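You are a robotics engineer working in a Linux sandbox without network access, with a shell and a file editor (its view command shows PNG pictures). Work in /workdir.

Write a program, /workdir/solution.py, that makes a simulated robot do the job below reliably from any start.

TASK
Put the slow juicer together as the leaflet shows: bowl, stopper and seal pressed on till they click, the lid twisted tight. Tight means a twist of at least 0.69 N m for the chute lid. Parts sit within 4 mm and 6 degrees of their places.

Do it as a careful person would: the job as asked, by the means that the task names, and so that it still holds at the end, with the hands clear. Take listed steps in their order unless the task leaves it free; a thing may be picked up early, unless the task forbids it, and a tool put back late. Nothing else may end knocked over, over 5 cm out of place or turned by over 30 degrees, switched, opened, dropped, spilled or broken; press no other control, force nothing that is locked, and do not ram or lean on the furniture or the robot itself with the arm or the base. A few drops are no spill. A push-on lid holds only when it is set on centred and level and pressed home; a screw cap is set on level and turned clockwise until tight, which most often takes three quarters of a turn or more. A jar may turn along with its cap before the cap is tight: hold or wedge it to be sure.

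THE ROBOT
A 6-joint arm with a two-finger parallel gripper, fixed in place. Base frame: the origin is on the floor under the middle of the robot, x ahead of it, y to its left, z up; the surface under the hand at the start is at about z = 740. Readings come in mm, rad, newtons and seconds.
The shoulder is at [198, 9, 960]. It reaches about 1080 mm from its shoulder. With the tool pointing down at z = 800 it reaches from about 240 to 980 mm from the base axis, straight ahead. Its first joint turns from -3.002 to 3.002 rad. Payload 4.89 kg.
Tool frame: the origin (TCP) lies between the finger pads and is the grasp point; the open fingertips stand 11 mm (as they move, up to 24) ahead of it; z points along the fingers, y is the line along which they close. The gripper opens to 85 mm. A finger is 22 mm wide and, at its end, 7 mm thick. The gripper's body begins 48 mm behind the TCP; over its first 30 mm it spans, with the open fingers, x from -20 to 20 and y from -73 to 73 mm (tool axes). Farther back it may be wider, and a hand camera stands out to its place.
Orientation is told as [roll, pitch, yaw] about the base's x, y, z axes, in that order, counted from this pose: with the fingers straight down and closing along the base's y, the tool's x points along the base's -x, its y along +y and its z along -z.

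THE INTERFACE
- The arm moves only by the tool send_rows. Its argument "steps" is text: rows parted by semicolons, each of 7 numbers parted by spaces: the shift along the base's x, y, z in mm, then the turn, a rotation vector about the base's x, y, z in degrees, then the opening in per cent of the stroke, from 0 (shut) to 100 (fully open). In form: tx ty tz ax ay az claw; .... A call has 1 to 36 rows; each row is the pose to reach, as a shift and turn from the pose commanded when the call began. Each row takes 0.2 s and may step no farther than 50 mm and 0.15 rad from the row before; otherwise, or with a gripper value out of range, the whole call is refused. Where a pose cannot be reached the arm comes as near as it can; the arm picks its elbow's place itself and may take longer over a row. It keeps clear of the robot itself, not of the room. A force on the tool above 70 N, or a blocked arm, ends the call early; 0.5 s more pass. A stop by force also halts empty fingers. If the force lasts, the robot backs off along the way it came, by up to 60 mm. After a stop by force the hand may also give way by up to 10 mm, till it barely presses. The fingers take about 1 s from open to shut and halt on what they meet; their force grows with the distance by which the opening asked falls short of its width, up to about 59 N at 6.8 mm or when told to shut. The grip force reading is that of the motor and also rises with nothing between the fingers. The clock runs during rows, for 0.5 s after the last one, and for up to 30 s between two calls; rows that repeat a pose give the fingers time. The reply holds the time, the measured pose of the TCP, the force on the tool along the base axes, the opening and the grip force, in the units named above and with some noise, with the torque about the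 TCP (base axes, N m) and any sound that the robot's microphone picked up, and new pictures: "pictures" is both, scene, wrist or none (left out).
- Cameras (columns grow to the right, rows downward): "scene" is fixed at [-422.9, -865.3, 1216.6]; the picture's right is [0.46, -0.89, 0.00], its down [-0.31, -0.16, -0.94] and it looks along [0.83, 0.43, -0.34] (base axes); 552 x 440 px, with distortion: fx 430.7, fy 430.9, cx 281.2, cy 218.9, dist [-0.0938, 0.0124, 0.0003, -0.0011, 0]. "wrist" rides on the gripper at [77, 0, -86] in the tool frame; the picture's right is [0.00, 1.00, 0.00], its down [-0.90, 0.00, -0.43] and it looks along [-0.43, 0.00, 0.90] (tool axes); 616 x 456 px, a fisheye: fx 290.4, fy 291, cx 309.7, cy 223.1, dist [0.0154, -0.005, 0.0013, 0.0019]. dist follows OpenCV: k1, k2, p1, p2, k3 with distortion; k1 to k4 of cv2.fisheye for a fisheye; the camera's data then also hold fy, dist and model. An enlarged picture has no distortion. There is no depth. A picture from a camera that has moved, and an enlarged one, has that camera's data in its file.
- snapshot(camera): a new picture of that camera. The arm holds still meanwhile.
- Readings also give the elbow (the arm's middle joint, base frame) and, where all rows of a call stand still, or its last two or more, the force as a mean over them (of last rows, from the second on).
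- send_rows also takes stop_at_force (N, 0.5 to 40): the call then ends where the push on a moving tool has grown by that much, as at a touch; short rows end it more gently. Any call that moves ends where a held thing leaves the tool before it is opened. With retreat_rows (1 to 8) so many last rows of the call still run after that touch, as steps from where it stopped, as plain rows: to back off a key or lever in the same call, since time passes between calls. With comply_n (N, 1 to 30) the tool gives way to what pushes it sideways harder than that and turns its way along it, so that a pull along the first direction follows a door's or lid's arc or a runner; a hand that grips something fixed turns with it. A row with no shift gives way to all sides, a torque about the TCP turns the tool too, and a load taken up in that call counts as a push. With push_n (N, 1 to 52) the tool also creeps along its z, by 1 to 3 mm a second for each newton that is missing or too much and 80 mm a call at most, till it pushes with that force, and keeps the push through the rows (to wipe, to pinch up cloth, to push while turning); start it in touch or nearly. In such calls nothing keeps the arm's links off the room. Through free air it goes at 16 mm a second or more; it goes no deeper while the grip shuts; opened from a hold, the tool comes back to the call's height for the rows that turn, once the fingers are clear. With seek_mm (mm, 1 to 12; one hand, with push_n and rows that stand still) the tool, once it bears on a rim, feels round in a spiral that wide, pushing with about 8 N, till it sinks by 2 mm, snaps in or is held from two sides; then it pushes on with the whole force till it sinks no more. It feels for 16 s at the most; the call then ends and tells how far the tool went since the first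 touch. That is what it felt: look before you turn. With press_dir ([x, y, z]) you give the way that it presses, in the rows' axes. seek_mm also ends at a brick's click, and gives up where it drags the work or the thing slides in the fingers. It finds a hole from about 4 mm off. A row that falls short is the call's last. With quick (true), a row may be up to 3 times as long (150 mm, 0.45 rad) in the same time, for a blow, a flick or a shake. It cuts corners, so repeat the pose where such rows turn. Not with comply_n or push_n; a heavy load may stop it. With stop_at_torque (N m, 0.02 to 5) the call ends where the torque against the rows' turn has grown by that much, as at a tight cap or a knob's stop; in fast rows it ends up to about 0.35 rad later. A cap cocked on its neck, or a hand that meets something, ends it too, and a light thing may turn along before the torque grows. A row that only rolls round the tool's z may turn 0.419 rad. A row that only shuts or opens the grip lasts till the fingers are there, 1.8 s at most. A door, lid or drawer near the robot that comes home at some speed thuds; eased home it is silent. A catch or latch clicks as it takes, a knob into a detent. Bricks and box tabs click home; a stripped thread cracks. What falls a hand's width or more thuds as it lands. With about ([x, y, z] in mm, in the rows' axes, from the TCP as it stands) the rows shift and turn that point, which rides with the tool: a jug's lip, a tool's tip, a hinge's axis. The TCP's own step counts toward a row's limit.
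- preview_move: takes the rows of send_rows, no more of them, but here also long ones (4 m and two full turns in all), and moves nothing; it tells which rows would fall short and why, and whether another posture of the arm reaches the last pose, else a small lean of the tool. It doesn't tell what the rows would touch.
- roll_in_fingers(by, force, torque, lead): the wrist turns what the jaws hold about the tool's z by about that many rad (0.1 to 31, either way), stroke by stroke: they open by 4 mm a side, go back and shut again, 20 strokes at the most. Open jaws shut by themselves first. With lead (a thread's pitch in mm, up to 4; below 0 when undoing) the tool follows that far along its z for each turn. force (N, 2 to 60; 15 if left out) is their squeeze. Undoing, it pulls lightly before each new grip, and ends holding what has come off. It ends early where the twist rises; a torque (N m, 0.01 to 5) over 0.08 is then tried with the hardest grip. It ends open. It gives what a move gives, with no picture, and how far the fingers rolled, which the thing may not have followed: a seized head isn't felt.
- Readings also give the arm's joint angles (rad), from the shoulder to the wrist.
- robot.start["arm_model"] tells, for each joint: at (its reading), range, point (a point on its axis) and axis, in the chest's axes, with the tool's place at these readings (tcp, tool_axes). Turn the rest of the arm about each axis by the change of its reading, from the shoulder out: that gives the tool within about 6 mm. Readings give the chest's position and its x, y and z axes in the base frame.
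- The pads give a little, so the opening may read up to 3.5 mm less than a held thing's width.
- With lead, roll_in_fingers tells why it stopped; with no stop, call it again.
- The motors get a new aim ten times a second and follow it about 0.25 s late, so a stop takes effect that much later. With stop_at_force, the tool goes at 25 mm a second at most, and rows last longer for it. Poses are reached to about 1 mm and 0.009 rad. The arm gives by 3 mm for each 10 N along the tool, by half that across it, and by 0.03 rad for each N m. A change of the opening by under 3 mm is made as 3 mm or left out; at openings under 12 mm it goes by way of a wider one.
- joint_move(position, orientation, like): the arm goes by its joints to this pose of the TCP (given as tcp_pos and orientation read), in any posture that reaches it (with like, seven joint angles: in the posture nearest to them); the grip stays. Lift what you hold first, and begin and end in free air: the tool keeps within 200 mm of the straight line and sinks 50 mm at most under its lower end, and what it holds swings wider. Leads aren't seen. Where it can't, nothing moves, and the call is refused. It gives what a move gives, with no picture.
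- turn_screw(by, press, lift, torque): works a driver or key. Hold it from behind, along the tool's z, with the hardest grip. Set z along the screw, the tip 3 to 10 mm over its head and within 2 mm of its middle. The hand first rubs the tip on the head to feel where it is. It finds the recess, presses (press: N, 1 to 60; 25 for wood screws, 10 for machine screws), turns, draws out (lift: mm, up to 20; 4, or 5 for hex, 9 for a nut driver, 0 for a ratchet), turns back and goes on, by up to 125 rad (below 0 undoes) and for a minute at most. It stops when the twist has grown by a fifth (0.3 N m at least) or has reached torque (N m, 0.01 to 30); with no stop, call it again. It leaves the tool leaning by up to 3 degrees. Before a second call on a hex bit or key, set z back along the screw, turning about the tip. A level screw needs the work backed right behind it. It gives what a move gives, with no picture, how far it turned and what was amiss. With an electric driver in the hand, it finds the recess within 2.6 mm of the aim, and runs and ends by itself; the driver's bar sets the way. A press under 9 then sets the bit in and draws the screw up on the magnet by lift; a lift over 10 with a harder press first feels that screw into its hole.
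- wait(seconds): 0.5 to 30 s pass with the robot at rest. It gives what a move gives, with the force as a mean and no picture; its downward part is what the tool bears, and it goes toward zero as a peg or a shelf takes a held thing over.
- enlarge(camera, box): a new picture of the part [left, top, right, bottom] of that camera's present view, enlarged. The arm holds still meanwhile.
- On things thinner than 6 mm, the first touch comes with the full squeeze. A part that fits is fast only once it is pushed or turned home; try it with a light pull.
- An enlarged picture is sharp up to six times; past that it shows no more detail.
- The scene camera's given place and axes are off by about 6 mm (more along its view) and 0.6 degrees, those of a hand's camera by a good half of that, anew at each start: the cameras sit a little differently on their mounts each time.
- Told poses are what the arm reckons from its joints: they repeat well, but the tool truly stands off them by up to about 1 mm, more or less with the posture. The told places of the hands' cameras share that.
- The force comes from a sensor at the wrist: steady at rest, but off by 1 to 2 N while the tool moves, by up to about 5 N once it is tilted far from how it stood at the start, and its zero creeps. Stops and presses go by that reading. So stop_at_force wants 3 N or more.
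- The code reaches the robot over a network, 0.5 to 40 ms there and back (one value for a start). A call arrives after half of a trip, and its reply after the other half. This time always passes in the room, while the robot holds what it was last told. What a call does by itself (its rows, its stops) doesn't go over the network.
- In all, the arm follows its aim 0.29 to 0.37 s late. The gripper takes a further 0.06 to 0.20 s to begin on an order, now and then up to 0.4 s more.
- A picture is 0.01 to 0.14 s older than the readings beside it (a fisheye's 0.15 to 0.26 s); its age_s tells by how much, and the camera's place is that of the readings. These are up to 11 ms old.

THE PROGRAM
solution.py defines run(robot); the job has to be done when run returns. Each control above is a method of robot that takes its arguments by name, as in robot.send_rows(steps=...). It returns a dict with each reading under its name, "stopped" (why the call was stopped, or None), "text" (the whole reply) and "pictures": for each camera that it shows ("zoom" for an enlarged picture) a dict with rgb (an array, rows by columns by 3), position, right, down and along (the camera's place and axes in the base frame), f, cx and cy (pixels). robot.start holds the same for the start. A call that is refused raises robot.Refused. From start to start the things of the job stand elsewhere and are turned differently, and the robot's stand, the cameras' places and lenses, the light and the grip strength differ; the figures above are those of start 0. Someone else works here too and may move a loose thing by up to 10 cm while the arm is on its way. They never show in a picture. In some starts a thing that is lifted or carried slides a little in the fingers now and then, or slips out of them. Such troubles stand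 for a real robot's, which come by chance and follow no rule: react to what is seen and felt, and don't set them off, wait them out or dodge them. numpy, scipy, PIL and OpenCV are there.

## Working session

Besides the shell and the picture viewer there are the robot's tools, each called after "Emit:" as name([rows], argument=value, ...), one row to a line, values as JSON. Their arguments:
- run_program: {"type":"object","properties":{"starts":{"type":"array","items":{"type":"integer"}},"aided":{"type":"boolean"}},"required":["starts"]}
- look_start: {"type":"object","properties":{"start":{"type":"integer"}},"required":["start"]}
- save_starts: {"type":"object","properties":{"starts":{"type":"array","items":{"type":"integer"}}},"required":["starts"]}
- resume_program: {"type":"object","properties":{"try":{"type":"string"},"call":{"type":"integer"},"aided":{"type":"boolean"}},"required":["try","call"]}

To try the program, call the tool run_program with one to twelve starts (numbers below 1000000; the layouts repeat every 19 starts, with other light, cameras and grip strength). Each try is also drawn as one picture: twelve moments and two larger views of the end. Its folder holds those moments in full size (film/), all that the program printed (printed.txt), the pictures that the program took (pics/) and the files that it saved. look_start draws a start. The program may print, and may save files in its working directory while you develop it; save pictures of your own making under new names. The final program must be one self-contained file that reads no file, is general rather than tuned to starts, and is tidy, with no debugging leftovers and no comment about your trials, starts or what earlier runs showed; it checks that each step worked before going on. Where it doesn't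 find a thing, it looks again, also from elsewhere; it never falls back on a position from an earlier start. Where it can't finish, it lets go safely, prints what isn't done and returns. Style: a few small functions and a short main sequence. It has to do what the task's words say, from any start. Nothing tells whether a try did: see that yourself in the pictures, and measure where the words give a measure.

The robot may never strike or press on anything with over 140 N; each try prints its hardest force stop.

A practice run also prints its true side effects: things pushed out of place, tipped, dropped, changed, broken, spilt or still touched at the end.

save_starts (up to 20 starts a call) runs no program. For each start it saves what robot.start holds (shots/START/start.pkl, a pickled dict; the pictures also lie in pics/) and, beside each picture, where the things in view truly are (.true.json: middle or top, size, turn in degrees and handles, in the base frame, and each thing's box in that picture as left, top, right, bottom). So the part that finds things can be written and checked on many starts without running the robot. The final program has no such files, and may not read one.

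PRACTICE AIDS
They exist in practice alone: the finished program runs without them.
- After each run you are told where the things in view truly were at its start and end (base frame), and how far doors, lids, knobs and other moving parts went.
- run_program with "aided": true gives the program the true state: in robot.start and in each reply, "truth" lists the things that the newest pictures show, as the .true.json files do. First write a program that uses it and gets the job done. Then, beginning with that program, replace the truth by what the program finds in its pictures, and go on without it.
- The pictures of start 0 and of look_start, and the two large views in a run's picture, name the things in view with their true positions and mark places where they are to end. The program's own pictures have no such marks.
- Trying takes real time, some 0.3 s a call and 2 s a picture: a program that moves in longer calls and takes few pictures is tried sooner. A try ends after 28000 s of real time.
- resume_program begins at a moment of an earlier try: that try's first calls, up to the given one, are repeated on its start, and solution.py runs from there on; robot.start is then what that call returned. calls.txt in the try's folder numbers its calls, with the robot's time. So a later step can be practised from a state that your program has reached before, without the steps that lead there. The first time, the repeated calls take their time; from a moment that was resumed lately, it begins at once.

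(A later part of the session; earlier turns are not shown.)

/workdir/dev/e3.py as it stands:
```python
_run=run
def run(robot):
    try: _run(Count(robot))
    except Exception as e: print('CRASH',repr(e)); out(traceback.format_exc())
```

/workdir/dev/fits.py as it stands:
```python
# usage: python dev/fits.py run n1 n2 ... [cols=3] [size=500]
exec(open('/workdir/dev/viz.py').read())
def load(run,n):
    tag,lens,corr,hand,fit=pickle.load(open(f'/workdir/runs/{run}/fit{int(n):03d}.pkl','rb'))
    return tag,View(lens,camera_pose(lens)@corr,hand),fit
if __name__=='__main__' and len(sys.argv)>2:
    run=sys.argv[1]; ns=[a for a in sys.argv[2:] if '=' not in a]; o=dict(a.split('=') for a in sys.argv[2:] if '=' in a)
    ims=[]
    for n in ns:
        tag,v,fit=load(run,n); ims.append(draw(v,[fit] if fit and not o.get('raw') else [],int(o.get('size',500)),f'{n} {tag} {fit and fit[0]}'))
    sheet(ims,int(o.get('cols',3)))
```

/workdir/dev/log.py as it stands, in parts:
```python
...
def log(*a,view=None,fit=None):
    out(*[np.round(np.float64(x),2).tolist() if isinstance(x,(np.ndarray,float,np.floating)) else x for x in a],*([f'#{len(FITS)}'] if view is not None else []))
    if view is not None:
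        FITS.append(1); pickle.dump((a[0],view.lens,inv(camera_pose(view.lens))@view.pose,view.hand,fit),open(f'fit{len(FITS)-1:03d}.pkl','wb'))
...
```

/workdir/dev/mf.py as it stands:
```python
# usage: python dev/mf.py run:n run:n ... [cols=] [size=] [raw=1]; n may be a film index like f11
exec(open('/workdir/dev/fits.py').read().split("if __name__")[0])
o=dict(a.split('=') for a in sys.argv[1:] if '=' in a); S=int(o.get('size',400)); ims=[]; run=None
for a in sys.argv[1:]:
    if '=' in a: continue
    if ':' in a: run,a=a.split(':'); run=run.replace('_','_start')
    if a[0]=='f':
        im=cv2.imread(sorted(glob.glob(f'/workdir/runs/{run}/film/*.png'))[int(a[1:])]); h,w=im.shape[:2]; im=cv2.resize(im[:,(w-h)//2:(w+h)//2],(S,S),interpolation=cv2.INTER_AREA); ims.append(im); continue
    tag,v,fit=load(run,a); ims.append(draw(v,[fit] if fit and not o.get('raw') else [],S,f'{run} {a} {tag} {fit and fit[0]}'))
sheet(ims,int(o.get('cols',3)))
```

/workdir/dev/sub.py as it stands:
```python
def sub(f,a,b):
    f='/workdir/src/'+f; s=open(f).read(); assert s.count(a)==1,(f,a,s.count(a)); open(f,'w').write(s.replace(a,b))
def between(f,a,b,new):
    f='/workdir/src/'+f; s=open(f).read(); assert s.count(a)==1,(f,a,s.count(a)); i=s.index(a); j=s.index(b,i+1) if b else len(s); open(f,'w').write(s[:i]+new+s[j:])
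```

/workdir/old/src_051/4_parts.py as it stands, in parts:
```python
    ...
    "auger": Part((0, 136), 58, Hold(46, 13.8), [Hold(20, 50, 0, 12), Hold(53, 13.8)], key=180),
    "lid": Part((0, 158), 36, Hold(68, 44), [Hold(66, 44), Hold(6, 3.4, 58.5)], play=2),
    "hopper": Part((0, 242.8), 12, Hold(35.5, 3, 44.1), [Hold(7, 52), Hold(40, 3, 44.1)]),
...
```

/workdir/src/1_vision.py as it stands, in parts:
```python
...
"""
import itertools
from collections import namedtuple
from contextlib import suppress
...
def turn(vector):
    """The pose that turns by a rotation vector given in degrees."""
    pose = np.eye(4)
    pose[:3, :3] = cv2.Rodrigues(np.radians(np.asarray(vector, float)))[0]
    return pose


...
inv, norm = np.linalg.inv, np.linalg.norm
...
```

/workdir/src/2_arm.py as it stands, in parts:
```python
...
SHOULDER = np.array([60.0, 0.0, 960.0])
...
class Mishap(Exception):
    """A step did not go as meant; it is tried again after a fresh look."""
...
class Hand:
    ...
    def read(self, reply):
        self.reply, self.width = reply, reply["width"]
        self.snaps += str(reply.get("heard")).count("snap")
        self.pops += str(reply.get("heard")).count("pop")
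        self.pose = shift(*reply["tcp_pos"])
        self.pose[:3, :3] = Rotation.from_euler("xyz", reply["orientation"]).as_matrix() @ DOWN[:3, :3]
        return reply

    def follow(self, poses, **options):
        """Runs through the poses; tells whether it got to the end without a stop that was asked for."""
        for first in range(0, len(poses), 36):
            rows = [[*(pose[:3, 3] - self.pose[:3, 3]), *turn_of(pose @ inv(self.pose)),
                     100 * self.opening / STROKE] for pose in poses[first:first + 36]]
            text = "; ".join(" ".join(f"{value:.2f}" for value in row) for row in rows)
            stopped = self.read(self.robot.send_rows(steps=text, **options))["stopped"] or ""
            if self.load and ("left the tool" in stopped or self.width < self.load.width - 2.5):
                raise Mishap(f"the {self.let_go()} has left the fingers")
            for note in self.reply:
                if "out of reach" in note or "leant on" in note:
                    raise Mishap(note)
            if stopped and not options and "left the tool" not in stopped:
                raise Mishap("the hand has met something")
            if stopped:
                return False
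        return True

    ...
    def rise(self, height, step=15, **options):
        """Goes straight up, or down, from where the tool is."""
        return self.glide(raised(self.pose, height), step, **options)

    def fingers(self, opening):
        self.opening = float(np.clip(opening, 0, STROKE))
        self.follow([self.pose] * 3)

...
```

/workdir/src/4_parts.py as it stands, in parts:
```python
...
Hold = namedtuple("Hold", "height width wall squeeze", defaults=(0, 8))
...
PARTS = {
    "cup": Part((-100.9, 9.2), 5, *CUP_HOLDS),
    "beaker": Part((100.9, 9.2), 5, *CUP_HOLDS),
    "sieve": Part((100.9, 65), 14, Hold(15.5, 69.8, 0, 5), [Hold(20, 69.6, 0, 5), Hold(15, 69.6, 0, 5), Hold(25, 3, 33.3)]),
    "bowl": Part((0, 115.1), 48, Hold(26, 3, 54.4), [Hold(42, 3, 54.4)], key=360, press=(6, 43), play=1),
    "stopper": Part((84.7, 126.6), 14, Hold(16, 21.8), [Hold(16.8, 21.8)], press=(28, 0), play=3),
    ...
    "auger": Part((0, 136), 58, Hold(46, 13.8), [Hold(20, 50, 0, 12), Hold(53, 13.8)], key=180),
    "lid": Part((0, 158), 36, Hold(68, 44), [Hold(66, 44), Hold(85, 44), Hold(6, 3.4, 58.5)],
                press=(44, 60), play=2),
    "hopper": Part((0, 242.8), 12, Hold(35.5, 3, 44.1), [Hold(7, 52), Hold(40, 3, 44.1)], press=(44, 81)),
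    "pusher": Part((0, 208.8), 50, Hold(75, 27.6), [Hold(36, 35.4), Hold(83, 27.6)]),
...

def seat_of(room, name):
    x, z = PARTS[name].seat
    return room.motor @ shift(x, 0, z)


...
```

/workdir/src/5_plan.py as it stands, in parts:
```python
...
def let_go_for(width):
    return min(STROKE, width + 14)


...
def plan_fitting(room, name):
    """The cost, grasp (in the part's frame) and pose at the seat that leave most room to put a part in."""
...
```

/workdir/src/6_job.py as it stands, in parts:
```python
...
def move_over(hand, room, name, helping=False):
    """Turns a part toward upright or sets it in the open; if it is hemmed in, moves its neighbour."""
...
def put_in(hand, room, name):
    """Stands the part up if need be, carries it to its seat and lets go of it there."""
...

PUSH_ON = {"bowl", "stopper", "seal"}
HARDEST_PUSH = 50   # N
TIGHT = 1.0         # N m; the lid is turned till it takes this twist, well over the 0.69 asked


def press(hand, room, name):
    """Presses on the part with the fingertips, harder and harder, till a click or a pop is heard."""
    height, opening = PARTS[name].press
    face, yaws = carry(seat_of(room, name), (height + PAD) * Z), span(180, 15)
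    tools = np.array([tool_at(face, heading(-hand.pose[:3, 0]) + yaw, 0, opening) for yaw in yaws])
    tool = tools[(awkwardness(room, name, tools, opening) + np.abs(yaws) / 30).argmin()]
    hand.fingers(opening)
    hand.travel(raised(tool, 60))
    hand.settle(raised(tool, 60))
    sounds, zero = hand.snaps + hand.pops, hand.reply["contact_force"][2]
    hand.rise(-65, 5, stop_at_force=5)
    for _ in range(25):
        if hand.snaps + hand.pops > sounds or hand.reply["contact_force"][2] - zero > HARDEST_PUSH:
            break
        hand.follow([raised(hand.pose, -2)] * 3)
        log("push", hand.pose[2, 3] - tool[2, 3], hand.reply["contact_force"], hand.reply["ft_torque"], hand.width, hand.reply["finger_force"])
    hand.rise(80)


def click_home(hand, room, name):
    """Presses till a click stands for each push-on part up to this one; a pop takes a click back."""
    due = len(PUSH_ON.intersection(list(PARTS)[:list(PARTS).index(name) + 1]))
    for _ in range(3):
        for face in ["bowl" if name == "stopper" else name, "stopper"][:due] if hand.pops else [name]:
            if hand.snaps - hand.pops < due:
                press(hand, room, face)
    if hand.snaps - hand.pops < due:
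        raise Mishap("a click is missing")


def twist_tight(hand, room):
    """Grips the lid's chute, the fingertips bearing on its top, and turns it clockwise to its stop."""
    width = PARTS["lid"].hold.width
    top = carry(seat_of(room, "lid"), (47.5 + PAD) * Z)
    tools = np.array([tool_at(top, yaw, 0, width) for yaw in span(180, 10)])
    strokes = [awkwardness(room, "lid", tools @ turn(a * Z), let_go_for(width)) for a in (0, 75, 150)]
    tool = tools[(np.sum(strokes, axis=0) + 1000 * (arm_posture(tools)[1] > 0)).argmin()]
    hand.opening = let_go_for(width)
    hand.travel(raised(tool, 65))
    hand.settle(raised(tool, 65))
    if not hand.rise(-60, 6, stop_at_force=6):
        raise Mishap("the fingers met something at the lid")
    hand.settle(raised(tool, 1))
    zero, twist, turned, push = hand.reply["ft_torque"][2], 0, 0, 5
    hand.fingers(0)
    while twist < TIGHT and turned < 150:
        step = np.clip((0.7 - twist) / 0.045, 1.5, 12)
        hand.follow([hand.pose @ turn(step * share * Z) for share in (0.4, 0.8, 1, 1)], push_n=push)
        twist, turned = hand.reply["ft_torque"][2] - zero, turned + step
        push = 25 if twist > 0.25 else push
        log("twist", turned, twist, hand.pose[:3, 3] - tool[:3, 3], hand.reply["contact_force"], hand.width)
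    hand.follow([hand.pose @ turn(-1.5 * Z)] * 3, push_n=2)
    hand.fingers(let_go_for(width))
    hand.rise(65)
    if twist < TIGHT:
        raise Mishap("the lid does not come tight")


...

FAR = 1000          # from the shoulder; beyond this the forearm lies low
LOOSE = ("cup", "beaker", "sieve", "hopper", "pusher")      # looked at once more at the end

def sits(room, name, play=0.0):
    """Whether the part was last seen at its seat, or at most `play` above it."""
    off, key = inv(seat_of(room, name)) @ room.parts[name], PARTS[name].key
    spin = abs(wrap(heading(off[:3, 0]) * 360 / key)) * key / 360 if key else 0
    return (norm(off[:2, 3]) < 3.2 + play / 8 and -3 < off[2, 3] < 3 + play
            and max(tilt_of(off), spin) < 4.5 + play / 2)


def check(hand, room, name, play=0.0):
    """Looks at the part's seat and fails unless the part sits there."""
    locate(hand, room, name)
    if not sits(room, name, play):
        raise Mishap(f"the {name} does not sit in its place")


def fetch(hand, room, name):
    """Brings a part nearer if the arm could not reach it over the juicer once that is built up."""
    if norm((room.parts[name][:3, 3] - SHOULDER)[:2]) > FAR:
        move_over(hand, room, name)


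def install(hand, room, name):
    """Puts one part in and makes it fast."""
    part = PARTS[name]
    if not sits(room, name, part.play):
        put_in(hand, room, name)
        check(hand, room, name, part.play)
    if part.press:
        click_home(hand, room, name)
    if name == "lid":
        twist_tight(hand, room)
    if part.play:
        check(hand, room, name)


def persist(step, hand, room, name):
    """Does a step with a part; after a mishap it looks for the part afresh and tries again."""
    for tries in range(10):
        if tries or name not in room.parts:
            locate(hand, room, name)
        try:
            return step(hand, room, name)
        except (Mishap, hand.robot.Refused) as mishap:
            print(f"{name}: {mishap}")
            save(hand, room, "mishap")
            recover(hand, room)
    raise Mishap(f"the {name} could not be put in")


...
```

```bash
cd /workdir; python - <<'E'
exec(open('/workdir/dev/sub.py').read())
sub('4_parts.py','''Hold(6, 3.4, 58.5)],
                press=(44, 60), play=2),''','''Hold(6, 3.4, 58.5)], play=2),''')
sub('4_parts.py',''', press=(44, 81)),''','''),''')
sub('4_parts.py','''def seat_of(room, name):''','''def before(name):
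    """The parts that go in ahead of this one."""
    return list(PARTS)[:list(PARTS).index(name)]


def seat_of(room, name):''')
sub('2_arm.py','''            for note in self.reply:
''','''            if "pop" in str(self.reply.get("heard")):
                raise Mishap("a part that had clicked has come loose")
            for note in self.reply:
''')
sub('6_job.py','''PUSH_ON = {"bowl", "stopper", "seal"}
''','''PUSH_ON = {"bowl", "stopper", "seal"}
PRESS_AFTER = {"bowl": ["bowl"], "stopper": ["bowl", "stopper"], "seal": ["seal", "stopper"],
               "auger": ["basket", "stopper"], "pusher": ["stopper"]}      # where to press after a pop
''')
between('6_job.py','def click_home','def twist_tight','''def click_home(hand, room, name):
    """Once this part is in, presses till a click stands for each push-on part; a pop takes a click back."""
    if name not in PRESS_AFTER:
        return
    due = len(PUSH_ON & {*before(name), name})
    for face in 3 * (PRESS_AFTER[name] if hand.pops else [name]):
        if hand.snaps - hand.pops < due:
            press(hand, room, face)
    if hand.snaps - hand.pops < due:
        raise Mishap("a click is missing")


''')
sub('6_job.py','till a click or a pop is heard','till a click is heard')
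sub('6_job.py','sounds, zero = hand.snaps + hand.pops, ','snaps, zero = hand.snaps, ')
sub('6_job.py','hand.snaps + hand.pops > sounds','hand.snaps > snaps')
between('6_job.py','    zero, twist, turned, push =','    if twist < TIGHT:','''    zero, twist, turned, push = hand.reply["ft_torque"][2], 0, 0, 5
    try:
        hand.fingers(0)
        while twist < TIGHT and turned < 150:
            step = np.clip((0.7 - twist) / 0.045, 1.5, 12)
            hand.follow([hand.pose @ turn(step * share * Z) for share in (0.4, 0.8, 1, 1)], push_n=push)
            twist, turned = hand.reply["ft_torque"][2] - zero, turned + step
            push = 25 if twist > 0.25 else push
            log("twist", turned, twist, hand.pose[:3, 3] - tool[:3, 3], hand.reply["contact_force"], hand.width)
        hand.follow([hand.pose @ turn(-1.5 * Z)] * 3, push_n=2)
    finally:
        hand.fingers(let_go_for(width))
    hand.rise(65)
''')
between('6_job.py','def fetch','def persist','''def fetch(hand, room, name):
    """Brings a part nearer if the arm would have to lie low over the juicer when the part's turn comes."""
    later = copy.copy(room)
    later.parts = {**room.parts, **{other: seat_of(room, other) for other in before(name)}}
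    if norm((room.parts[name][:3, 3] - SHOULDER)[:2]) > 800 and plan_fitting(later, name)[0] > 30:
        move_over(hand, room, name)


def install(hand, room, name):
    """Puts one part in and makes it fast."""
    play = PARTS[name].play
    if not sits(room, name, play):
        for previous in before(name)[-1:]:
            click_home(hand, room, previous)
        put_in(hand, room, name)
        check(hand, room, name, play)
    click_home(hand, room, name)
    if name == "lid":
        twist_tight(hand, room)
    if play:
        check(hand, room, name)


''')
sub('6_job.py','''FAR = 1000          # from the shoulder; beyond this the forearm lies low
''','')
sub('1_vision.py','import itertools\n','import copy\nimport itertools\n')
E
cat dev/drop.py | head -3; ./build.sh dev/log.py dev/e3.py dev/drop.py
```

```text
# dev only: lets go of the load at a random point of a carry, to practise the recovery
```

Emit:
run_program(starts=[0,1,10,11,13,14,16,19,20,29])

```text
start 0: the program ran to its end; ended at 1217 s after 214 calls; force stops 0; side effects: none; picture: runs/058_start0/film.png
truly, at the start (base frame, mm): 
truly, at the end (base frame, mm): 
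DROP cup [-147, -37, 86]
cup: -
cup: the cup is not where it was
cup: the cup is not where it was
Stopped, as the cup is not found. Not done: cup, beaker, sieve, bowl, stopper, seal, frame, basket, auger, lid, hopper, pusher.

start 1: the program ran to its end; ended at 2036 s after 680 calls; force stops 0; side effects: none; picture: runs/058_start1/film.png
truly, at the start (base frame, mm): 
truly, at the end (base frame, mm): juice beaker middle [466.0, -510.0, 784.0], turned 138.0 degrees; pulp cup middle [607.0, -368.0, 784.0], turned -158.0 degrees; froth sieve middle [466.0, -510.0, 819.0], turned 127.0 degrees; wiper frame middle [538.0, -438.0, 892.0], turned -119.0 degrees; strainer basket middle [538.0, -438.0, 899.0], turned -168.0 degrees; auger middle [538.0, -439.0, 906.0], turned 45.0 degrees; hopper middle [565.0, -632.0, 774.0], turned -31.0 degrees; pusher middle [789.0, -507.0, 763.0], turned 148.0 degrees; juicer bowl middle [537.0, -439.0, 881.0], turned -135.0 degrees; spout stopper middle [477.0, -499.0, 881.0], turned -86.0 degrees; chute lid middle [537.0, -439.0, 946.0], turned -68.0 degrees; juicer motor middle [537.0, -439.0, 821.0], turned -135.0 degrees; leaflet middle [707.0, -752.0, 873.0], turned -136.0 degrees; scrap tray middle [219.0, -792.0, 752.0], turned -135.0 degrees
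DROP bowl [-161, -19, 225]
bowl: -
DROP stopper [72, -133, 46]
stopper: -
lid: a part that had clicked has come loose
lid: the lid is not where it was
DROP pusher [16, 24, 325]
pusher: -
Stopped, as the pusher is not found. Not done: pusher.

start 10: the program ran to its end; ended at 3017 s after 1597 calls; force stops 0; side effects: none; picture: runs/058_start10/film.png
truly, at the start (base frame, mm): 
truly, at the end (base frame, mm): juice beaker middle [396.0, -512.0, 784.0], turned 98.0 degrees; pulp cup middle [535.0, -367.0, 784.0], turned -138.0 degrees; froth sieve middle [396.0, -511.0, 819.0], turned -142.0 degrees; wiper frame middle [311.0, -598.0, 770.0], turned -136.0 degrees; strainer basket middle [468.0, -628.0, 776.0], turned -43.0 degrees; auger middle [571.0, -582.0, 770.0], turned 94.0 degrees; hopper middle [620.0, -469.0, 762.0], turned -140.0 degrees; pusher middle [123.0, -534.0, 785.0], turned 119.0 degrees; juicer bowl middle [475.0, -431.0, 890.0], turned -81.0 degrees; spout stopper middle [488.0, -514.0, 887.0], turned 173.0 degrees; shaft seal middle [468.0, -416.0, 883.0], turned 20.0 degrees; chute lid middle [824.0, -440.0, 789.0], turned 133.0 degrees; juicer motor middle [466.0, -439.0, 821.0], turned -134.0 degrees; leaflet middle [635.0, -745.0, 873.0], turned -136.0 degrees
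DROP cup [-220, -111, 27]
cup: -
DROP beaker [112, 12, 50]
beaker: -
DROP bowl [-21, -1, 188]
bowl: -
DROP stopper [-20, -157, 56]
stopper: -
stopper: the fingers met something at the stopper
stopper: the fingers met something at the stopper
stopper: the fingers met something at the stopper
stopper: the fingers met something at the stopper
stopper: the fingers met something at the stopper
seal: the seal is not where it was
DROP seal [-8, -9, 205]
seal: -
seal: the seal has left the fingers
seal: a click is missing
seal: a click is missing
seal: a click is missing
seal: a click is missing
seal: a click is missing
seal: a click is missing
seal: a click is missing
Stopped, as the seal could not be put in. Not done: seal, frame, basket, auger, lid, hopper, pusher.

start 11: the program ran to its end; ended at 1959 s after 322 calls; force stops 0; side effects: sj cup on the floor; picture: runs/058_start11/film.png
truly, at the start (base frame, mm): 
truly, at the end (base frame, mm): 
cup: the cup has left the fingers
cup: the cup is not where it was
cup: the cup is not where it was
cup: the cup is not where it was
cup: the cup is not where it was
cup: the cup is not where it was
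cup: the cup is not where it was
cup: the cup is not where it was
cup: the cup is not where it was
cup: the cup is not where it was
Stopped, as the cup could not be put in. Not done: cup, beaker, sieve, bowl, stopper, seal, frame, basket, auger, lid, hopper, pusher.

start 13: the program ran to its end; ended at 1019 s after 207 calls; force stops 0; side effects: sj beaker is still touched; picture: runs/058_start13/film.png
truly, at the start (base frame, mm): 
truly, at the end (base frame, mm): 
DROP lid [-236, 221, 50]
lid: -
lid: there is no room to take the lid
lid: there is no room to take the lid
lid: there is no room to take the lid
lid: there is no room to take the lid
lid: there is no room to take the lid
lid: there is no room to take the lid
lid: there is no room to take the lid
lid: there is no room to take the lid
lid: there is no room to take the lid
DROP beaker [101, 0, 29]
beaker: -
Stopped, as the beaker is not found. Not done: beaker, sieve, bowl, stopper, seal, frame, basket, auger, lid, hopper, pusher.

start 14: the program ran to its end; ended at 735 s after 292 calls; force stops 0; side effects: none; picture: runs/058_start14/film.png
truly, at the start (base frame, mm): 
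truly, at the end (base frame, mm): juice beaker middle [394.0, -582.0, 784.0], turned -26.0 degrees; pulp cup middle [538.0, -439.0, 784.0], turned 110.0 degrees; froth sieve middle [395.0, -583.0, 819.0], turned 129.0 degrees; wiper frame middle [323.0, -674.0, 770.0], turned -48.0 degrees; strainer basket middle [508.0, -674.0, 776.0], turned 32.0 degrees; auger middle [418.0, -347.0, 770.0], turned -169.0 degrees; hopper middle [607.0, -567.0, 762.0], turned 175.0 degrees; pusher middle [229.0, -792.0, 785.0], turned -135.0 degrees; juicer bowl middle [466.0, -510.0, 881.0], turned -135.0 degrees; spout stopper middle [431.0, -447.0, 755.0], turned 63.0 degrees; shaft seal middle [225.0, -500.0, 747.0], turned 46.0 degrees; chute lid middle [870.0, -537.0, 789.0], turned 129.0 degrees; juicer motor middle [467.0, -509.0, 821.0], turned -135.0 degrees
sieve: the sieve does not sit in its place
DROP stopper [4, -138, 130]
stopper: -
stopper: the stopper is not where it was
stopper: there is no room to take the stopper
stopper: the stopper is not between the fingers
stopper: the stopper is not where it was
stopper: the stopper is not where it was
stopper: there is no room to take the stopper
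stopper: there is no room to take the stopper
stopper: there is no room to take the stopper
stopper: there is no room to take the stopper
Stopped, as the stopper could not be put in. Not done: stopper, seal, frame, basket, auger, lid, hopper, pusher.

start 16: the program ran to its end; ended at 1402 s after 609 calls; force stops 0; side effects: none; picture: runs/058_start16/film.png
truly, at the start (base frame, mm): 
truly, at the end (base frame, mm): juice beaker middle [502.0, -614.0, 784.0], turned 122.0 degrees; pulp cup middle [646.0, -474.0, 784.0], turned 119.0 degrees; froth sieve middle [503.0, -614.0, 819.0], turned -156.0 degrees; wiper frame middle [574.0, -545.0, 892.0], turned -59.0 degrees; strainer basket middle [573.0, -545.0, 899.0], turned 35.0 degrees; auger middle [573.0, -545.0, 906.0], turned -134.0 degrees; hopper middle [572.0, -544.0, 1005.0], turned -105.0 degrees; pusher middle [573.0, -546.0, 994.0], turned -126.0 degrees; juicer bowl middle [572.0, -545.0, 881.0], turned -135.0 degrees; spout stopper middle [512.0, -604.0, 881.0], turned 55.0 degrees; chute lid middle [573.0, -544.0, 946.0], turned -48.0 degrees; juicer motor middle [573.0, -544.0, 821.0], turned -135.0 degrees
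DROP beaker [112, -13, 47]
beaker: -
beaker: the beaker does not sit in its place
beaker: the beaker does not go in
DROP bowl [-210, -38, 205]
bowl: -
stopper: the stopper is not where it was
DROP stopper [49, -159, 64]
stopper: -
DROP seal [-13, -52, 204]
seal: -
The juicer is put together.

start 19: the program ran to its end; ended at 1770 s after 649 calls; force stops 0; side effects: none; picture: runs/058_start19/film.png
truly, at the start (base frame, mm): 
truly, at the end (base frame, mm): juice beaker middle [326.0, -581.0, 784.0], turned -67.0 degrees; pulp cup middle [467.0, -439.0, 784.0], turned -166.0 degrees; froth sieve middle [325.0, -580.0, 819.0], turned 74.0 degrees; wiper frame middle [396.0, -508.0, 892.0], turned -122.0 degrees; strainer basket middle [397.0, -506.0, 900.0], turned -18.0 degrees; auger middle [398.0, -487.0, 918.0], turned 16.0 degrees; hopper middle [540.0, -577.0, 762.0], turned -82.0 degrees; pusher middle [449.0, -704.0, 763.0], turned 109.0 degrees; juicer bowl middle [395.0, -510.0, 881.0], turned -134.0 degrees; spout stopper middle [337.0, -570.0, 881.0], turned -157.0 degrees; shaft seal middle [396.0, -509.0, 869.0], turned -1.0 degrees; chute lid middle [726.0, -486.0, 789.0], turned 108.0 degrees; juicer motor middle [396.0, -509.0, 821.0], turned -135.0 degrees
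DROP beaker [125, -19, 44]
beaker: -
DROP sieve [104, -57, 115]
sieve: -
DROP bowl [-257, 12, 123]
bowl: -
bowl: a part that had clicked has come loose
bowl: a part that had clicked has come loose
seal: the seal has shifted in the fingers
DROP basket [131, 88, 188]
basket: -
DROP auger [-11, -6, 235]
auger: -
auger: there is no room to take the auger
auger: there is no room to take the auger
auger: there is no room to take the auger
auger: there is no room to take the auger
auger: there is no room to take the auger
auger: the fingers met something at the auger
auger: there is no room to take the auger
auger: there is no room to take the auger
auger: there is no room to take the auger
Stopped, as the auger could not be put in. Not done: auger, lid, hopper, pusher.

start 20: the program ran to its end; ended at 1660 s after 710 calls; force stops 0; side effects: none; picture: runs/058_start20/film.png
truly, at the start (base frame, mm): 
truly, at the end (base frame, mm): juice beaker middle [467.0, -510.0, 784.0], turned -107.0 degrees; pulp cup middle [608.0, -367.0, 784.0], turned -155.0 degrees; froth sieve middle [468.0, -510.0, 819.0], turned 178.0 degrees; wiper frame middle [536.0, -439.0, 892.0], turned -118.0 degrees; strainer basket middle [537.0, -439.0, 899.0], turned -161.0 degrees; auger middle [537.0, -439.0, 906.0], turned 45.0 degrees; hopper middle [537.0, -439.0, 1005.0], turned 170.0 degrees; pusher middle [537.0, -439.0, 994.0], turned 59.0 degrees; juicer bowl middle [536.0, -439.0, 881.0], turned -135.0 degrees; spout stopper middle [477.0, -498.0, 881.0], turned 154.0 degrees; chute lid middle [537.0, -438.0, 946.0], turned -67.0 degrees; juicer motor middle [537.0, -438.0, 821.0], turned -135.0 degrees
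DROP beaker [138, -38, 67]
beaker: -
sieve: the sieve is not where it was
DROP bowl [-9, -3, 187]
bowl: -
DROP seal [-21, -159, 114]
seal: -
DROP basket [267, 111, 33]
basket: -
DROP auger [-58, -121, 183]
auger: -
lid: a part that had clicked has come loose
DROP hopper [-29, 33, 295]
hopper: -
hopper: the hopper is not between the fingers
The juicer is put together.

start 29: the program ran to its end; ended at 1360 s after 603 calls; force stops 0; side effects: none; picture: runs/058_start29/film.png
truly, at the start (base frame, mm): 
truly, at the end (base frame, mm): juice beaker middle [396.0, -509.0, 784.0], turned 132.0 degrees; pulp cup middle [536.0, -367.0, 784.0], turned 133.0 degrees; froth sieve middle [394.0, -509.0, 819.0], turned -144.0 degrees; wiper frame middle [466.0, -438.0, 892.0], turned -105.0 degrees; strainer basket middle [467.0, -438.0, 899.0], turned -29.0 degrees; auger middle [467.0, -438.0, 906.0], turned -134.0 degrees; hopper middle [467.0, -438.0, 1005.0], turned 86.0 degrees; pusher middle [467.0, -438.0, 994.0], turned 156.0 degrees; juicer bowl middle [466.0, -439.0, 881.0], turned -135.0 degrees; spout stopper middle [407.0, -499.0, 881.0], turned -137.0 degrees; chute lid middle [467.0, -438.0, 946.0], turned 28.0 degrees; juicer motor middle [467.0, -438.0, 821.0], turned -135.0 degrees
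DROP cup [-154, -41, 55]
cup: -
DROP bowl [-56, 3, 203]
bowl: -
auger: the auger is not where it was
DROP auger [25, 158, 92]
auger: -
hopper: the hopper is not where it was
The juicer is put together.
```

```bash
cd /workdir; cat > dev/lg.sh <<'E'
#!/bin/bash
# usage: lg.sh 058_0 PATTERN [n]
grep -v -E "held|look#|survey |checkp|motor|push |twist " /workdir/runs/${1/_/_start}/log.txt | awk -v p="$2" '$0~p{f=1} f' | head -${3:-20} | sed 's/, /,/g; s/  */ /g' | cut -c1-190
E
chmod +x dev/lg.sh; dev/lg.sh 058_0 DROP 16; echo; dev/lg.sh 058_11 "left the" 16
```

```text
 39 106.5 DROP cup [-147,-37,86]
 41 109.0 cup: -
 46 121.1 look cup seat_fits [0.08,0.05] [-1.45,1.92,-1.12] [468.69,-437.72,783.05] 2.25 #5
 46 121.1 look cup table_fits [0.31,0.3,0.29,0.28] [6.85,-7.37,23.4] [481.25,-462.74,773.17] 89.06 #7
 46 121.1 look cup tumbled_fits [0.38,0.38,0.36,0.35] [-2.47,31.45,67.36] [490.79,-453.47,781.84] 172.66 #9
 50 151.8 look cup table_fits [0.21,0.21,0.2,0.19] [-80.05,-15.53,60.8] [513.47,-369.84,775.0] 180.0 #11
 52 180.6 wide cup 0.59 [444.05,-423.94,773.17] 89.06 True #13
 56 190.8 look cup seat_fits [0.14,0.13] [-0.21,-1.52,4.03] [467.42,-436.52,788.22] 1.29 #14
 56 190.8 look cup table_fits [0.23,0.23,0.23,0.22] [0.37,-3.66,60.8] [464.84,-434.98,775.0] 180.0 #16
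 56 190.8 look cup tumbled_fits [0.23,0.23,0.22,0.21] [23.81,-30.21,33.87] [460.02,-419.52,794.02] 71.77 #18
 56 190.8 wide cup 0.58 [465.76,-424.74,775.0] 180.0 True #20
 60 221.7 look cup seat_fits [0.13,0.13] [-1.41,0.34,1.95] [468.61,-436.17,786.15] 0.82 #21
 60 221.7 look cup table_fits [0.25,0.23,0.21,0.19] [-80.48,-15.7,60.8] [513.66,-369.42,775.0] 180.0 #23
 60 221.7 look cup tumbled_fits [0.22,0.22,0.21,0.2] [-17.04,-36.63,63.21] [476.35,-423.09,799.85] 111.02 #25
 62 252.1 wide cup 0.6 [292.48,-575.3,775.0] 0.0 True #27
 66 262.7 look cup table_fits [0.24,0.24,0.21,0.2] [218.58,4.96,23.4] [293.15,-568.69,773.17] 89.06 #28

 38 105.0 cup: the cup has left the fingers
 39 108.1 ! send_rows {'heard': 'thud,thud'} [568.6,-117.2,901.4]
 43 115.5 look cup table_fits [0.06,0.05,0.05,0.05] [3.08,-163.23,23.4] [517.49,-159.66,773.17] 89.06 #5
 45 142.5 wide cup 0.68 [598.85,-268.75,775.0] 180.0 True #7
 49 153.8 look cup table_fits [0.26,0.24,0.24,0.23] [10.23,-22.51,60.8] [585.7,-287.55,775.0] 180.0 #8
 49 153.8 look cup tumbled_fits [0.35,0.33,0.31,0.3] [13.08,8.04,41.22] [580.58,-286.44,788.73] 92.77 #10
 49 153.8 wide cup 0.65 [597.13,-268.37,775.0] 0.0 True #12
 53 185.9 look cup table_fits [0.33,0.32,0.3,0.29] [-2.75,-30.65,60.8] [589.14,-272.62,775.0] 180.0 #13
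 53 185.9 look cup tumbled_fits [0.39,0.35,0.35,0.32] [-0.12,7.97,35.5] [589.86,-277.09,782.75] 93.19 #15
 55 213.9 wide cup 0.57 [432.34,-434.82,775.0] 0.0 True #17
 59 225.2 look cup table_fits [0.33,0.32,0.32,0.3] [216.29,12.13,23.4] [439.85,-432.66,773.17] 89.06 #18
 59 225.2 look cup tumbled_fits [0.34,0.28,0.26,0.24] [201.38,12.8,23.99] [447.57,-426.4,774.7] 87.53 #20
 59 225.2 wide cup 0.51 [433.34,-435.01,775.0] 180.0 True #22
 63 257.6 look cup table_fits [0.34,0.32,0.32,0.3] [216.4,12.43,23.4] [440.21,-432.73,773.17] 89.06 #23
 63 257.6 look cup tumbled_fits [0.37,0.32] [200.03,12.82,23.42] [448.96,-424.93,774.3] 87.25 #25
 65 285.1 wide cup 0.58 [462.33,-464.79,775.0] 180.0 True #27
```

```bash
cd /workdir; python dev/mf.py 058_0:5 6 13 f11 058_11:7 10 f2 f11 size=380 cols=4
```

```text
(no output)
```

View /workdir/pics/g.png

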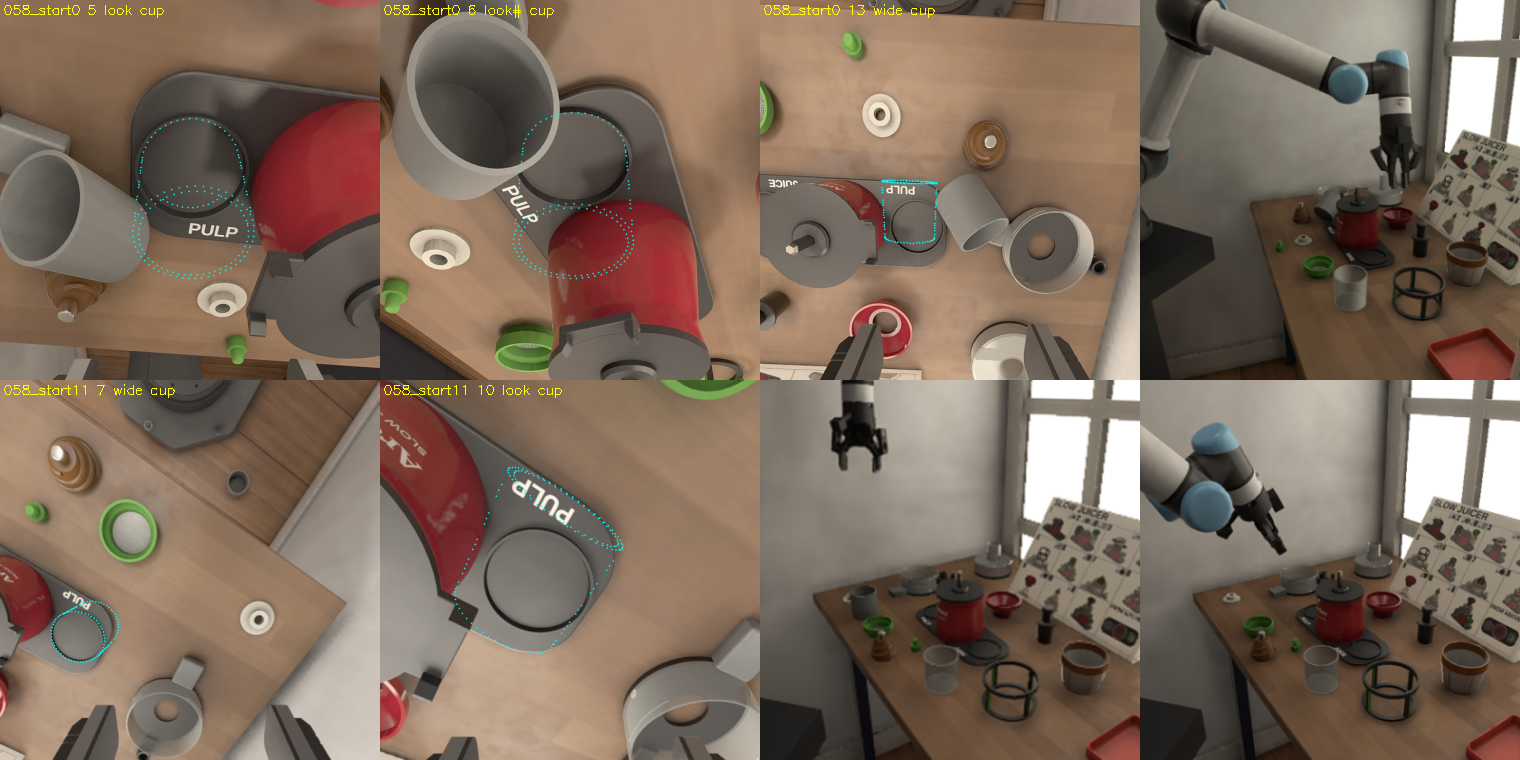

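```bash
cd /workdir; dev/lg.sh 058_11 "plan cup" 7; echo; dev/lg.sh 058_1 "DROP pusher" 12; echo; dev/lg.sh 058_13 "DROP lid" 7;  dev/lg.sh 058_13 "DROP beaker" 7; echo; dev/lg.sh 058_14 "DROP stopper" 22; echo; dev/lg.sh 058_19 "DROP auger" 8
```

```text
 27 59.7 plan cup 12.53 [-0.0,-0.0,-30.05] [-0.0,0.0,-135.05]
 29 92.8 see cup 0.87 [-0.16,-0.3,0.0] 0.0 #1
 32 98.3 see cup 0.8 [-0.55,0.7,0.0] 2.15 #2
 35 101.6 gripped cup 0.77 [0.03,-0.23,0.0] [-0.0,0.0,0.0] 66.3 36.8 #3
 37 103.4 gauge cup 0.77 0.79 0.81 [-0.48,0.01,0.43] [0.01,-0.17,-0.0] 66.3 #4
 38 105.0 cup: the cup has left the fingers
 39 108.1 ! send_rows {'heard': 'thud,thud'} [568.6,-117.2,901.4]

 581 1197.6 DROP pusher [16,24,325]
 582 1199.0 ! send_rows {'heard': 'thud'} [542.5,-465.8,1163.1]
 583 1200.5 pusher: -
 588 1210.4 look pusher seat_fits [0.04,0.03,0.01,0.01] [0.72,-0.63,-0.56] [536.73,-438.77,991.98] 1.32 #143
 588 1210.4 look pusher tumbled_fits [0.2,0.15,0.15,0.13] [1.89,-3.01,49.46] [540.13,-441.76,955.26] 169.37 #145
 590 1241.6 wide pusher 0.25 [603.0,-404.54,762.5] 83.55 False #147
 590 1241.6 wide pusher 0.25 [472.66,-410.82,783.75] 180.0 True #148
 592 1252.2 wide pusher 0.27 [417.91,-499.51,783.75] 180.0 True #149
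 592 1252.2 wide pusher 0.23 [413.42,-498.72,783.75] 0.0 True #150
 594 1259.7 wide pusher 0.29 [522.48,-550.19,762.5] 83.55 True #151
 599 1282.2 look pusher table_fits [0.13,0.12,0.1,0.09] [120.69,11.05,-121.3] [459.3,-531.26,783.75] 180.0 #152
 599 1282.2 look pusher tumbled_fits [0.19,0.19,0.15,0.11] [90.35,55.2,-96.58] [509.5,-535.36,808.91] 171.86 #154

 42 111.5 DROP lid [-236,221,50]
 44 114.4 lid: -
 49 122.3 look lid table_fits [0.31,0.31,0.25,0.25] [-232.44,225.38,-158.0] [932.02,-503.31,788.5] 0.0 #5
 49 122.3 look lid tumbled_fits [0.1,0.1,0.1,0.09] [-201.32,204.79,-64.58] [924.89,-504.76,795.33] 141.74 #7
 51 155.8 wide lid 0.52 [1018.01,-502.19,788.5] 0.0 True #9
 55 172.1 look lid table_fits [0.55,0.55,0.54,0.54] [-294.24,285.13,-158.0] [1017.97,-501.79,788.5] 0.0 #10
 55 172.1 turning lid inf None
 132 450.9 DROP beaker [101,0,29]
 134 453.6 beaker: -
 139 463.6 look beaker seat_fits [0.09,0.09] [0.34,-0.33,5.2] [536.68,-580.05,789.4] 0.3 #39
 139 463.6 look beaker table_fits [0.13,0.12,0.12,0.12] [-2.45,-6.76,-9.2] [533.95,-573.43,775.0] 0.0 #41
 139 463.6 look beaker tumbled_fits [0.19,0.19,0.16,0.15] [10.0,9.61,74.42] [532.74,-587.58,789.41] 167.81 #43
 143 500.4 look beaker seat_fits [0.11,0.11] [0.29,-0.98,1.74] [536.51,-579.49,785.94] 0.66 #45
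 143 500.4 look beaker table_fits [0.17,0.16,0.15,0.15] [12.51,14.14,60.8] [538.17,-598.78,775.0] 180.0 #47

 183 362.5 DROP stopper [4,-138,130]
 184 364.0 ! send_rows {'heard': 'thud'} [353.0,-426.9,865.8]
 185 365.7 stopper: -
 190 378.4 look stopper table_fits [0.27,0.26,0.26,0.2] [-101.88,-75.52,-126.6] [425.23,-443.65,754.0] 0.0 #44
 192 401.3 wide stopper 0.74 [429.66,-446.63,754.0] 0.0 True #46
 196 411.6 look stopper table_fits [0.36,0.35,0.34,0.27] [-103.16,-65.68,-126.6] [433.09,-449.7,754.0] 0.0 #47
 196 411.6 look stopper tumbled_fits [0.73,0.73,0.72,0.7] [-103.73,-73.05,-125.81] [431.32,-447.17,754.11] 18.03 #49
 196 411.6 turning stopper inf None
 200 443.2 look auger table_fits [0.72,0.72,0.69,0.67] [-63.87,-139.22,-136.0] [413.24,-365.58,769.6] 0.0 #51
 200 443.2 turning auger 0.12 [20,50,0,12] [0.0,0.0,-56.29] [0.0,0.0,-60.0] 0.0 0.0 [3.79,19.03,0.0]
 202 462.2 see auger 0.69 [-0.34,0.48,0.0] 1.62 #53
 206 469.0 see auger 0.6 [-0.04,0.4,0.0] 1.36 #54
 210 473.3 gripped auger 0.58 [-0.43,-0.5,0.0] [0.0,0.0,0.0] 55.7 42.4 #55
 212 475.4 gauge auger 0.58 0.58 0.6 [0.0,0.0,0.0] [0.0,-0.0,0.0] 55.7 #56
 214 477.3 gauge auger 0.58 0.58 0.61 [0.0,0.0,0.0] [-0.0,-0.0,-0.0] 55.7 #57
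 219 484.1 lowered [-0.41,-0.1,-0.0] [0.9,0.1,1.6] True
 225 495.1 look auger table_fits [0.69,0.69,0.68,0.68] [-80.02,-149.35,-136.0] [417.49,-347.0,769.6] 0.0 #58
 229 518.1 look stopper table_fits [0.45,0.41,0.39,0.35] [-104.42,-66.3,-126.29] [433.42,-449.11,754.29] 3.07 #60
 229 518.1 plan stopper 34.91 [-31.79,-20.23,-60.74] [10.34,-38.64,14.98]
 231 526.4 see stopper 0.26 [-1.99,2.4,0.0] 0.28 #62
 231 526.4 stopper: the stopper is not where it was
 234 532.2 wide stopper 0.73 [432.53,-448.66,754.0] 0.0 True #63

 574 1250.5 DROP auger [-11,-6,235]
 576 1253.2 auger: -
 581 1267.2 look auger seat_fits [0.03,0.03,0.03,0.01] [0.01,0.34,31.68] [396.33,-509.29,937.28] 0.56 #160
 581 1267.2 look auger tumbled_fits [0.4,0.32,0.28,0.27] [-12.4,-18.64,44.54] [394.13,-505.19,897.03] 142.6 #162
 583 1302.7 wide auger 0.15 [548.48,-609.84,758.83] 109.98 False #164
 583 1302.7 wide auger 0.1 [318.24,-524.89,769.6] 180.0 True #165
 585 1310.9 wide auger 0.24 [-37.32,-547.55,758.83] 109.98 True #166
 585 1310.9 wide auger 0.22 [-10.7,-522.19,758.83] 109.98 True #167
```

```bash
cd /workdir; python dev/mf.py 058_1:143 147 058_13:10 39 058_14:49 50 058_19:160 161 size=380 cols=4
```

```text
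(no output)
```

View /workdir/pics/g.png

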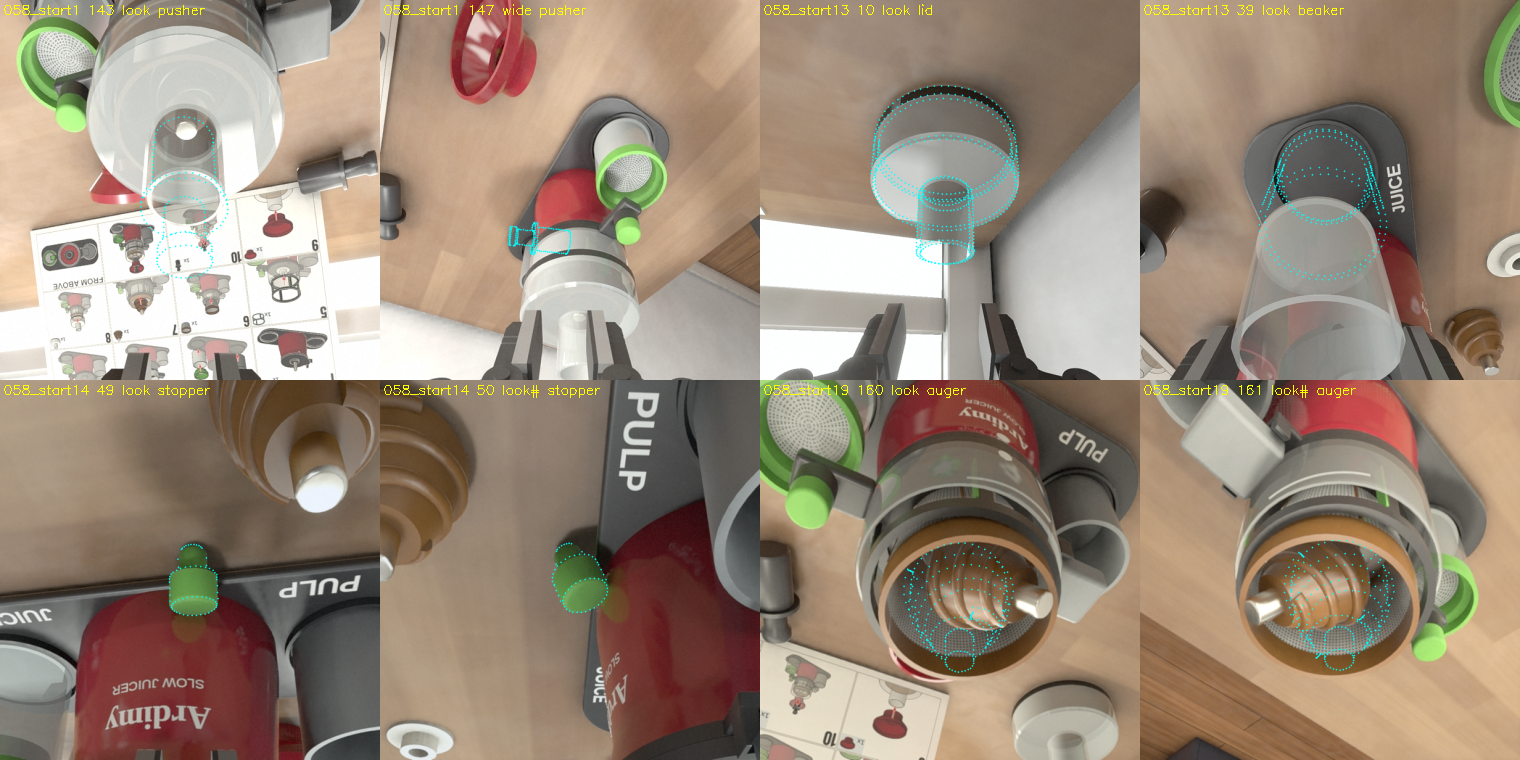

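```bash
cd /workdir; for r in 1 19 20 10; do echo == $r; grep -v -E "held |look#|survey |checkp|motor|twist " runs/058_start$r/log.txt | grep -B3 -A1 "'pop" | sed 's/, /,/g; s/  */ /g' | cut -c1-170| head -24; done
```

```text
== 1
 449 912.1 gripped lid 0.5 [0.43,-0.49,0.0] [0.0,-0.0,0.0] 43.2 47.4 #115
 451 914.0 gauge lid 0.5 0.5 0.48 [-0.0,0.0,0.0] [0.0,-0.0,0.0] 43.2 #116
 453 921.4 gauge lid 0.5 0.52 0.49 [0.05,0.03,0.77] [-0.07,0.17,0.01] 43.2 #117
 456 928.0 ! send_rows stopped in row 15: the force on the tool changed by as much as was ask {'heard': 'pop'} [533.9,-433.5,992.5]
 456 928.0 lid: a part that had clicked has come loose
== 19
 415 906.0 lowered [0.31,-0.38,39.8] [-0.4,0.3,1.1] True
 417 910.9 gauge seal 0.79 0.26 0.19 [0.72,0.77,-0.68] [0.25,-0.5,-0.02] 25.2 #112
 417 910.9 seal: the seal has shifted in the fingers
 418 913.3 ! send_rows {'heard': 'pop'} [396.4,-509.5,943.9]
 427 933.2 look seal table_fits [0.9,0.9,0.89,0.89] [-39.71,-149.8,-121.8] [318.24,-375.33,746.95] 0.0 #113
== 20
 479 1127.9 gripped lid 0.54 [0.54,0.19,0.0] [0.0,0.0,0.0] 43.2 36.5 #145
 481 1129.8 gauge lid 0.54 0.54 0.52 [-0.0,0.0,-0.0] [-0.0,0.0,0.0] 43.2 #146
 483 1137.1 gauge lid 0.54 0.54 0.5 [0.0,0.0,0.0] [0.0,-0.0,-0.0] 43.2 #147
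 486 1143.4 ! send_rows stopped in row 15: the force on the tool changed by as much as was ask {'heard': 'pop'} [535.3,-434.4,991.6]
 486 1143.4 lid: a part that had clicked has come loose
== 10
 416 1008.7 see seal 0.82 [-0.2,-0.05,0.0] 0.03 #125
 422 1017.7 see seal 0.67 [-0.23,-0.11,0.0] 0.05 #126
 425 1025.0 gripped seal 0.74 [-1.53,-0.21,0.0] [-0.29,-0.21,0.9] 54.9 37.6 #127
 426 1027.5 ! send_rows {'heard': 'pop'} [470.4,-408.4,946.1]
 426 1027.5 seal: the seal has left the fingers
```

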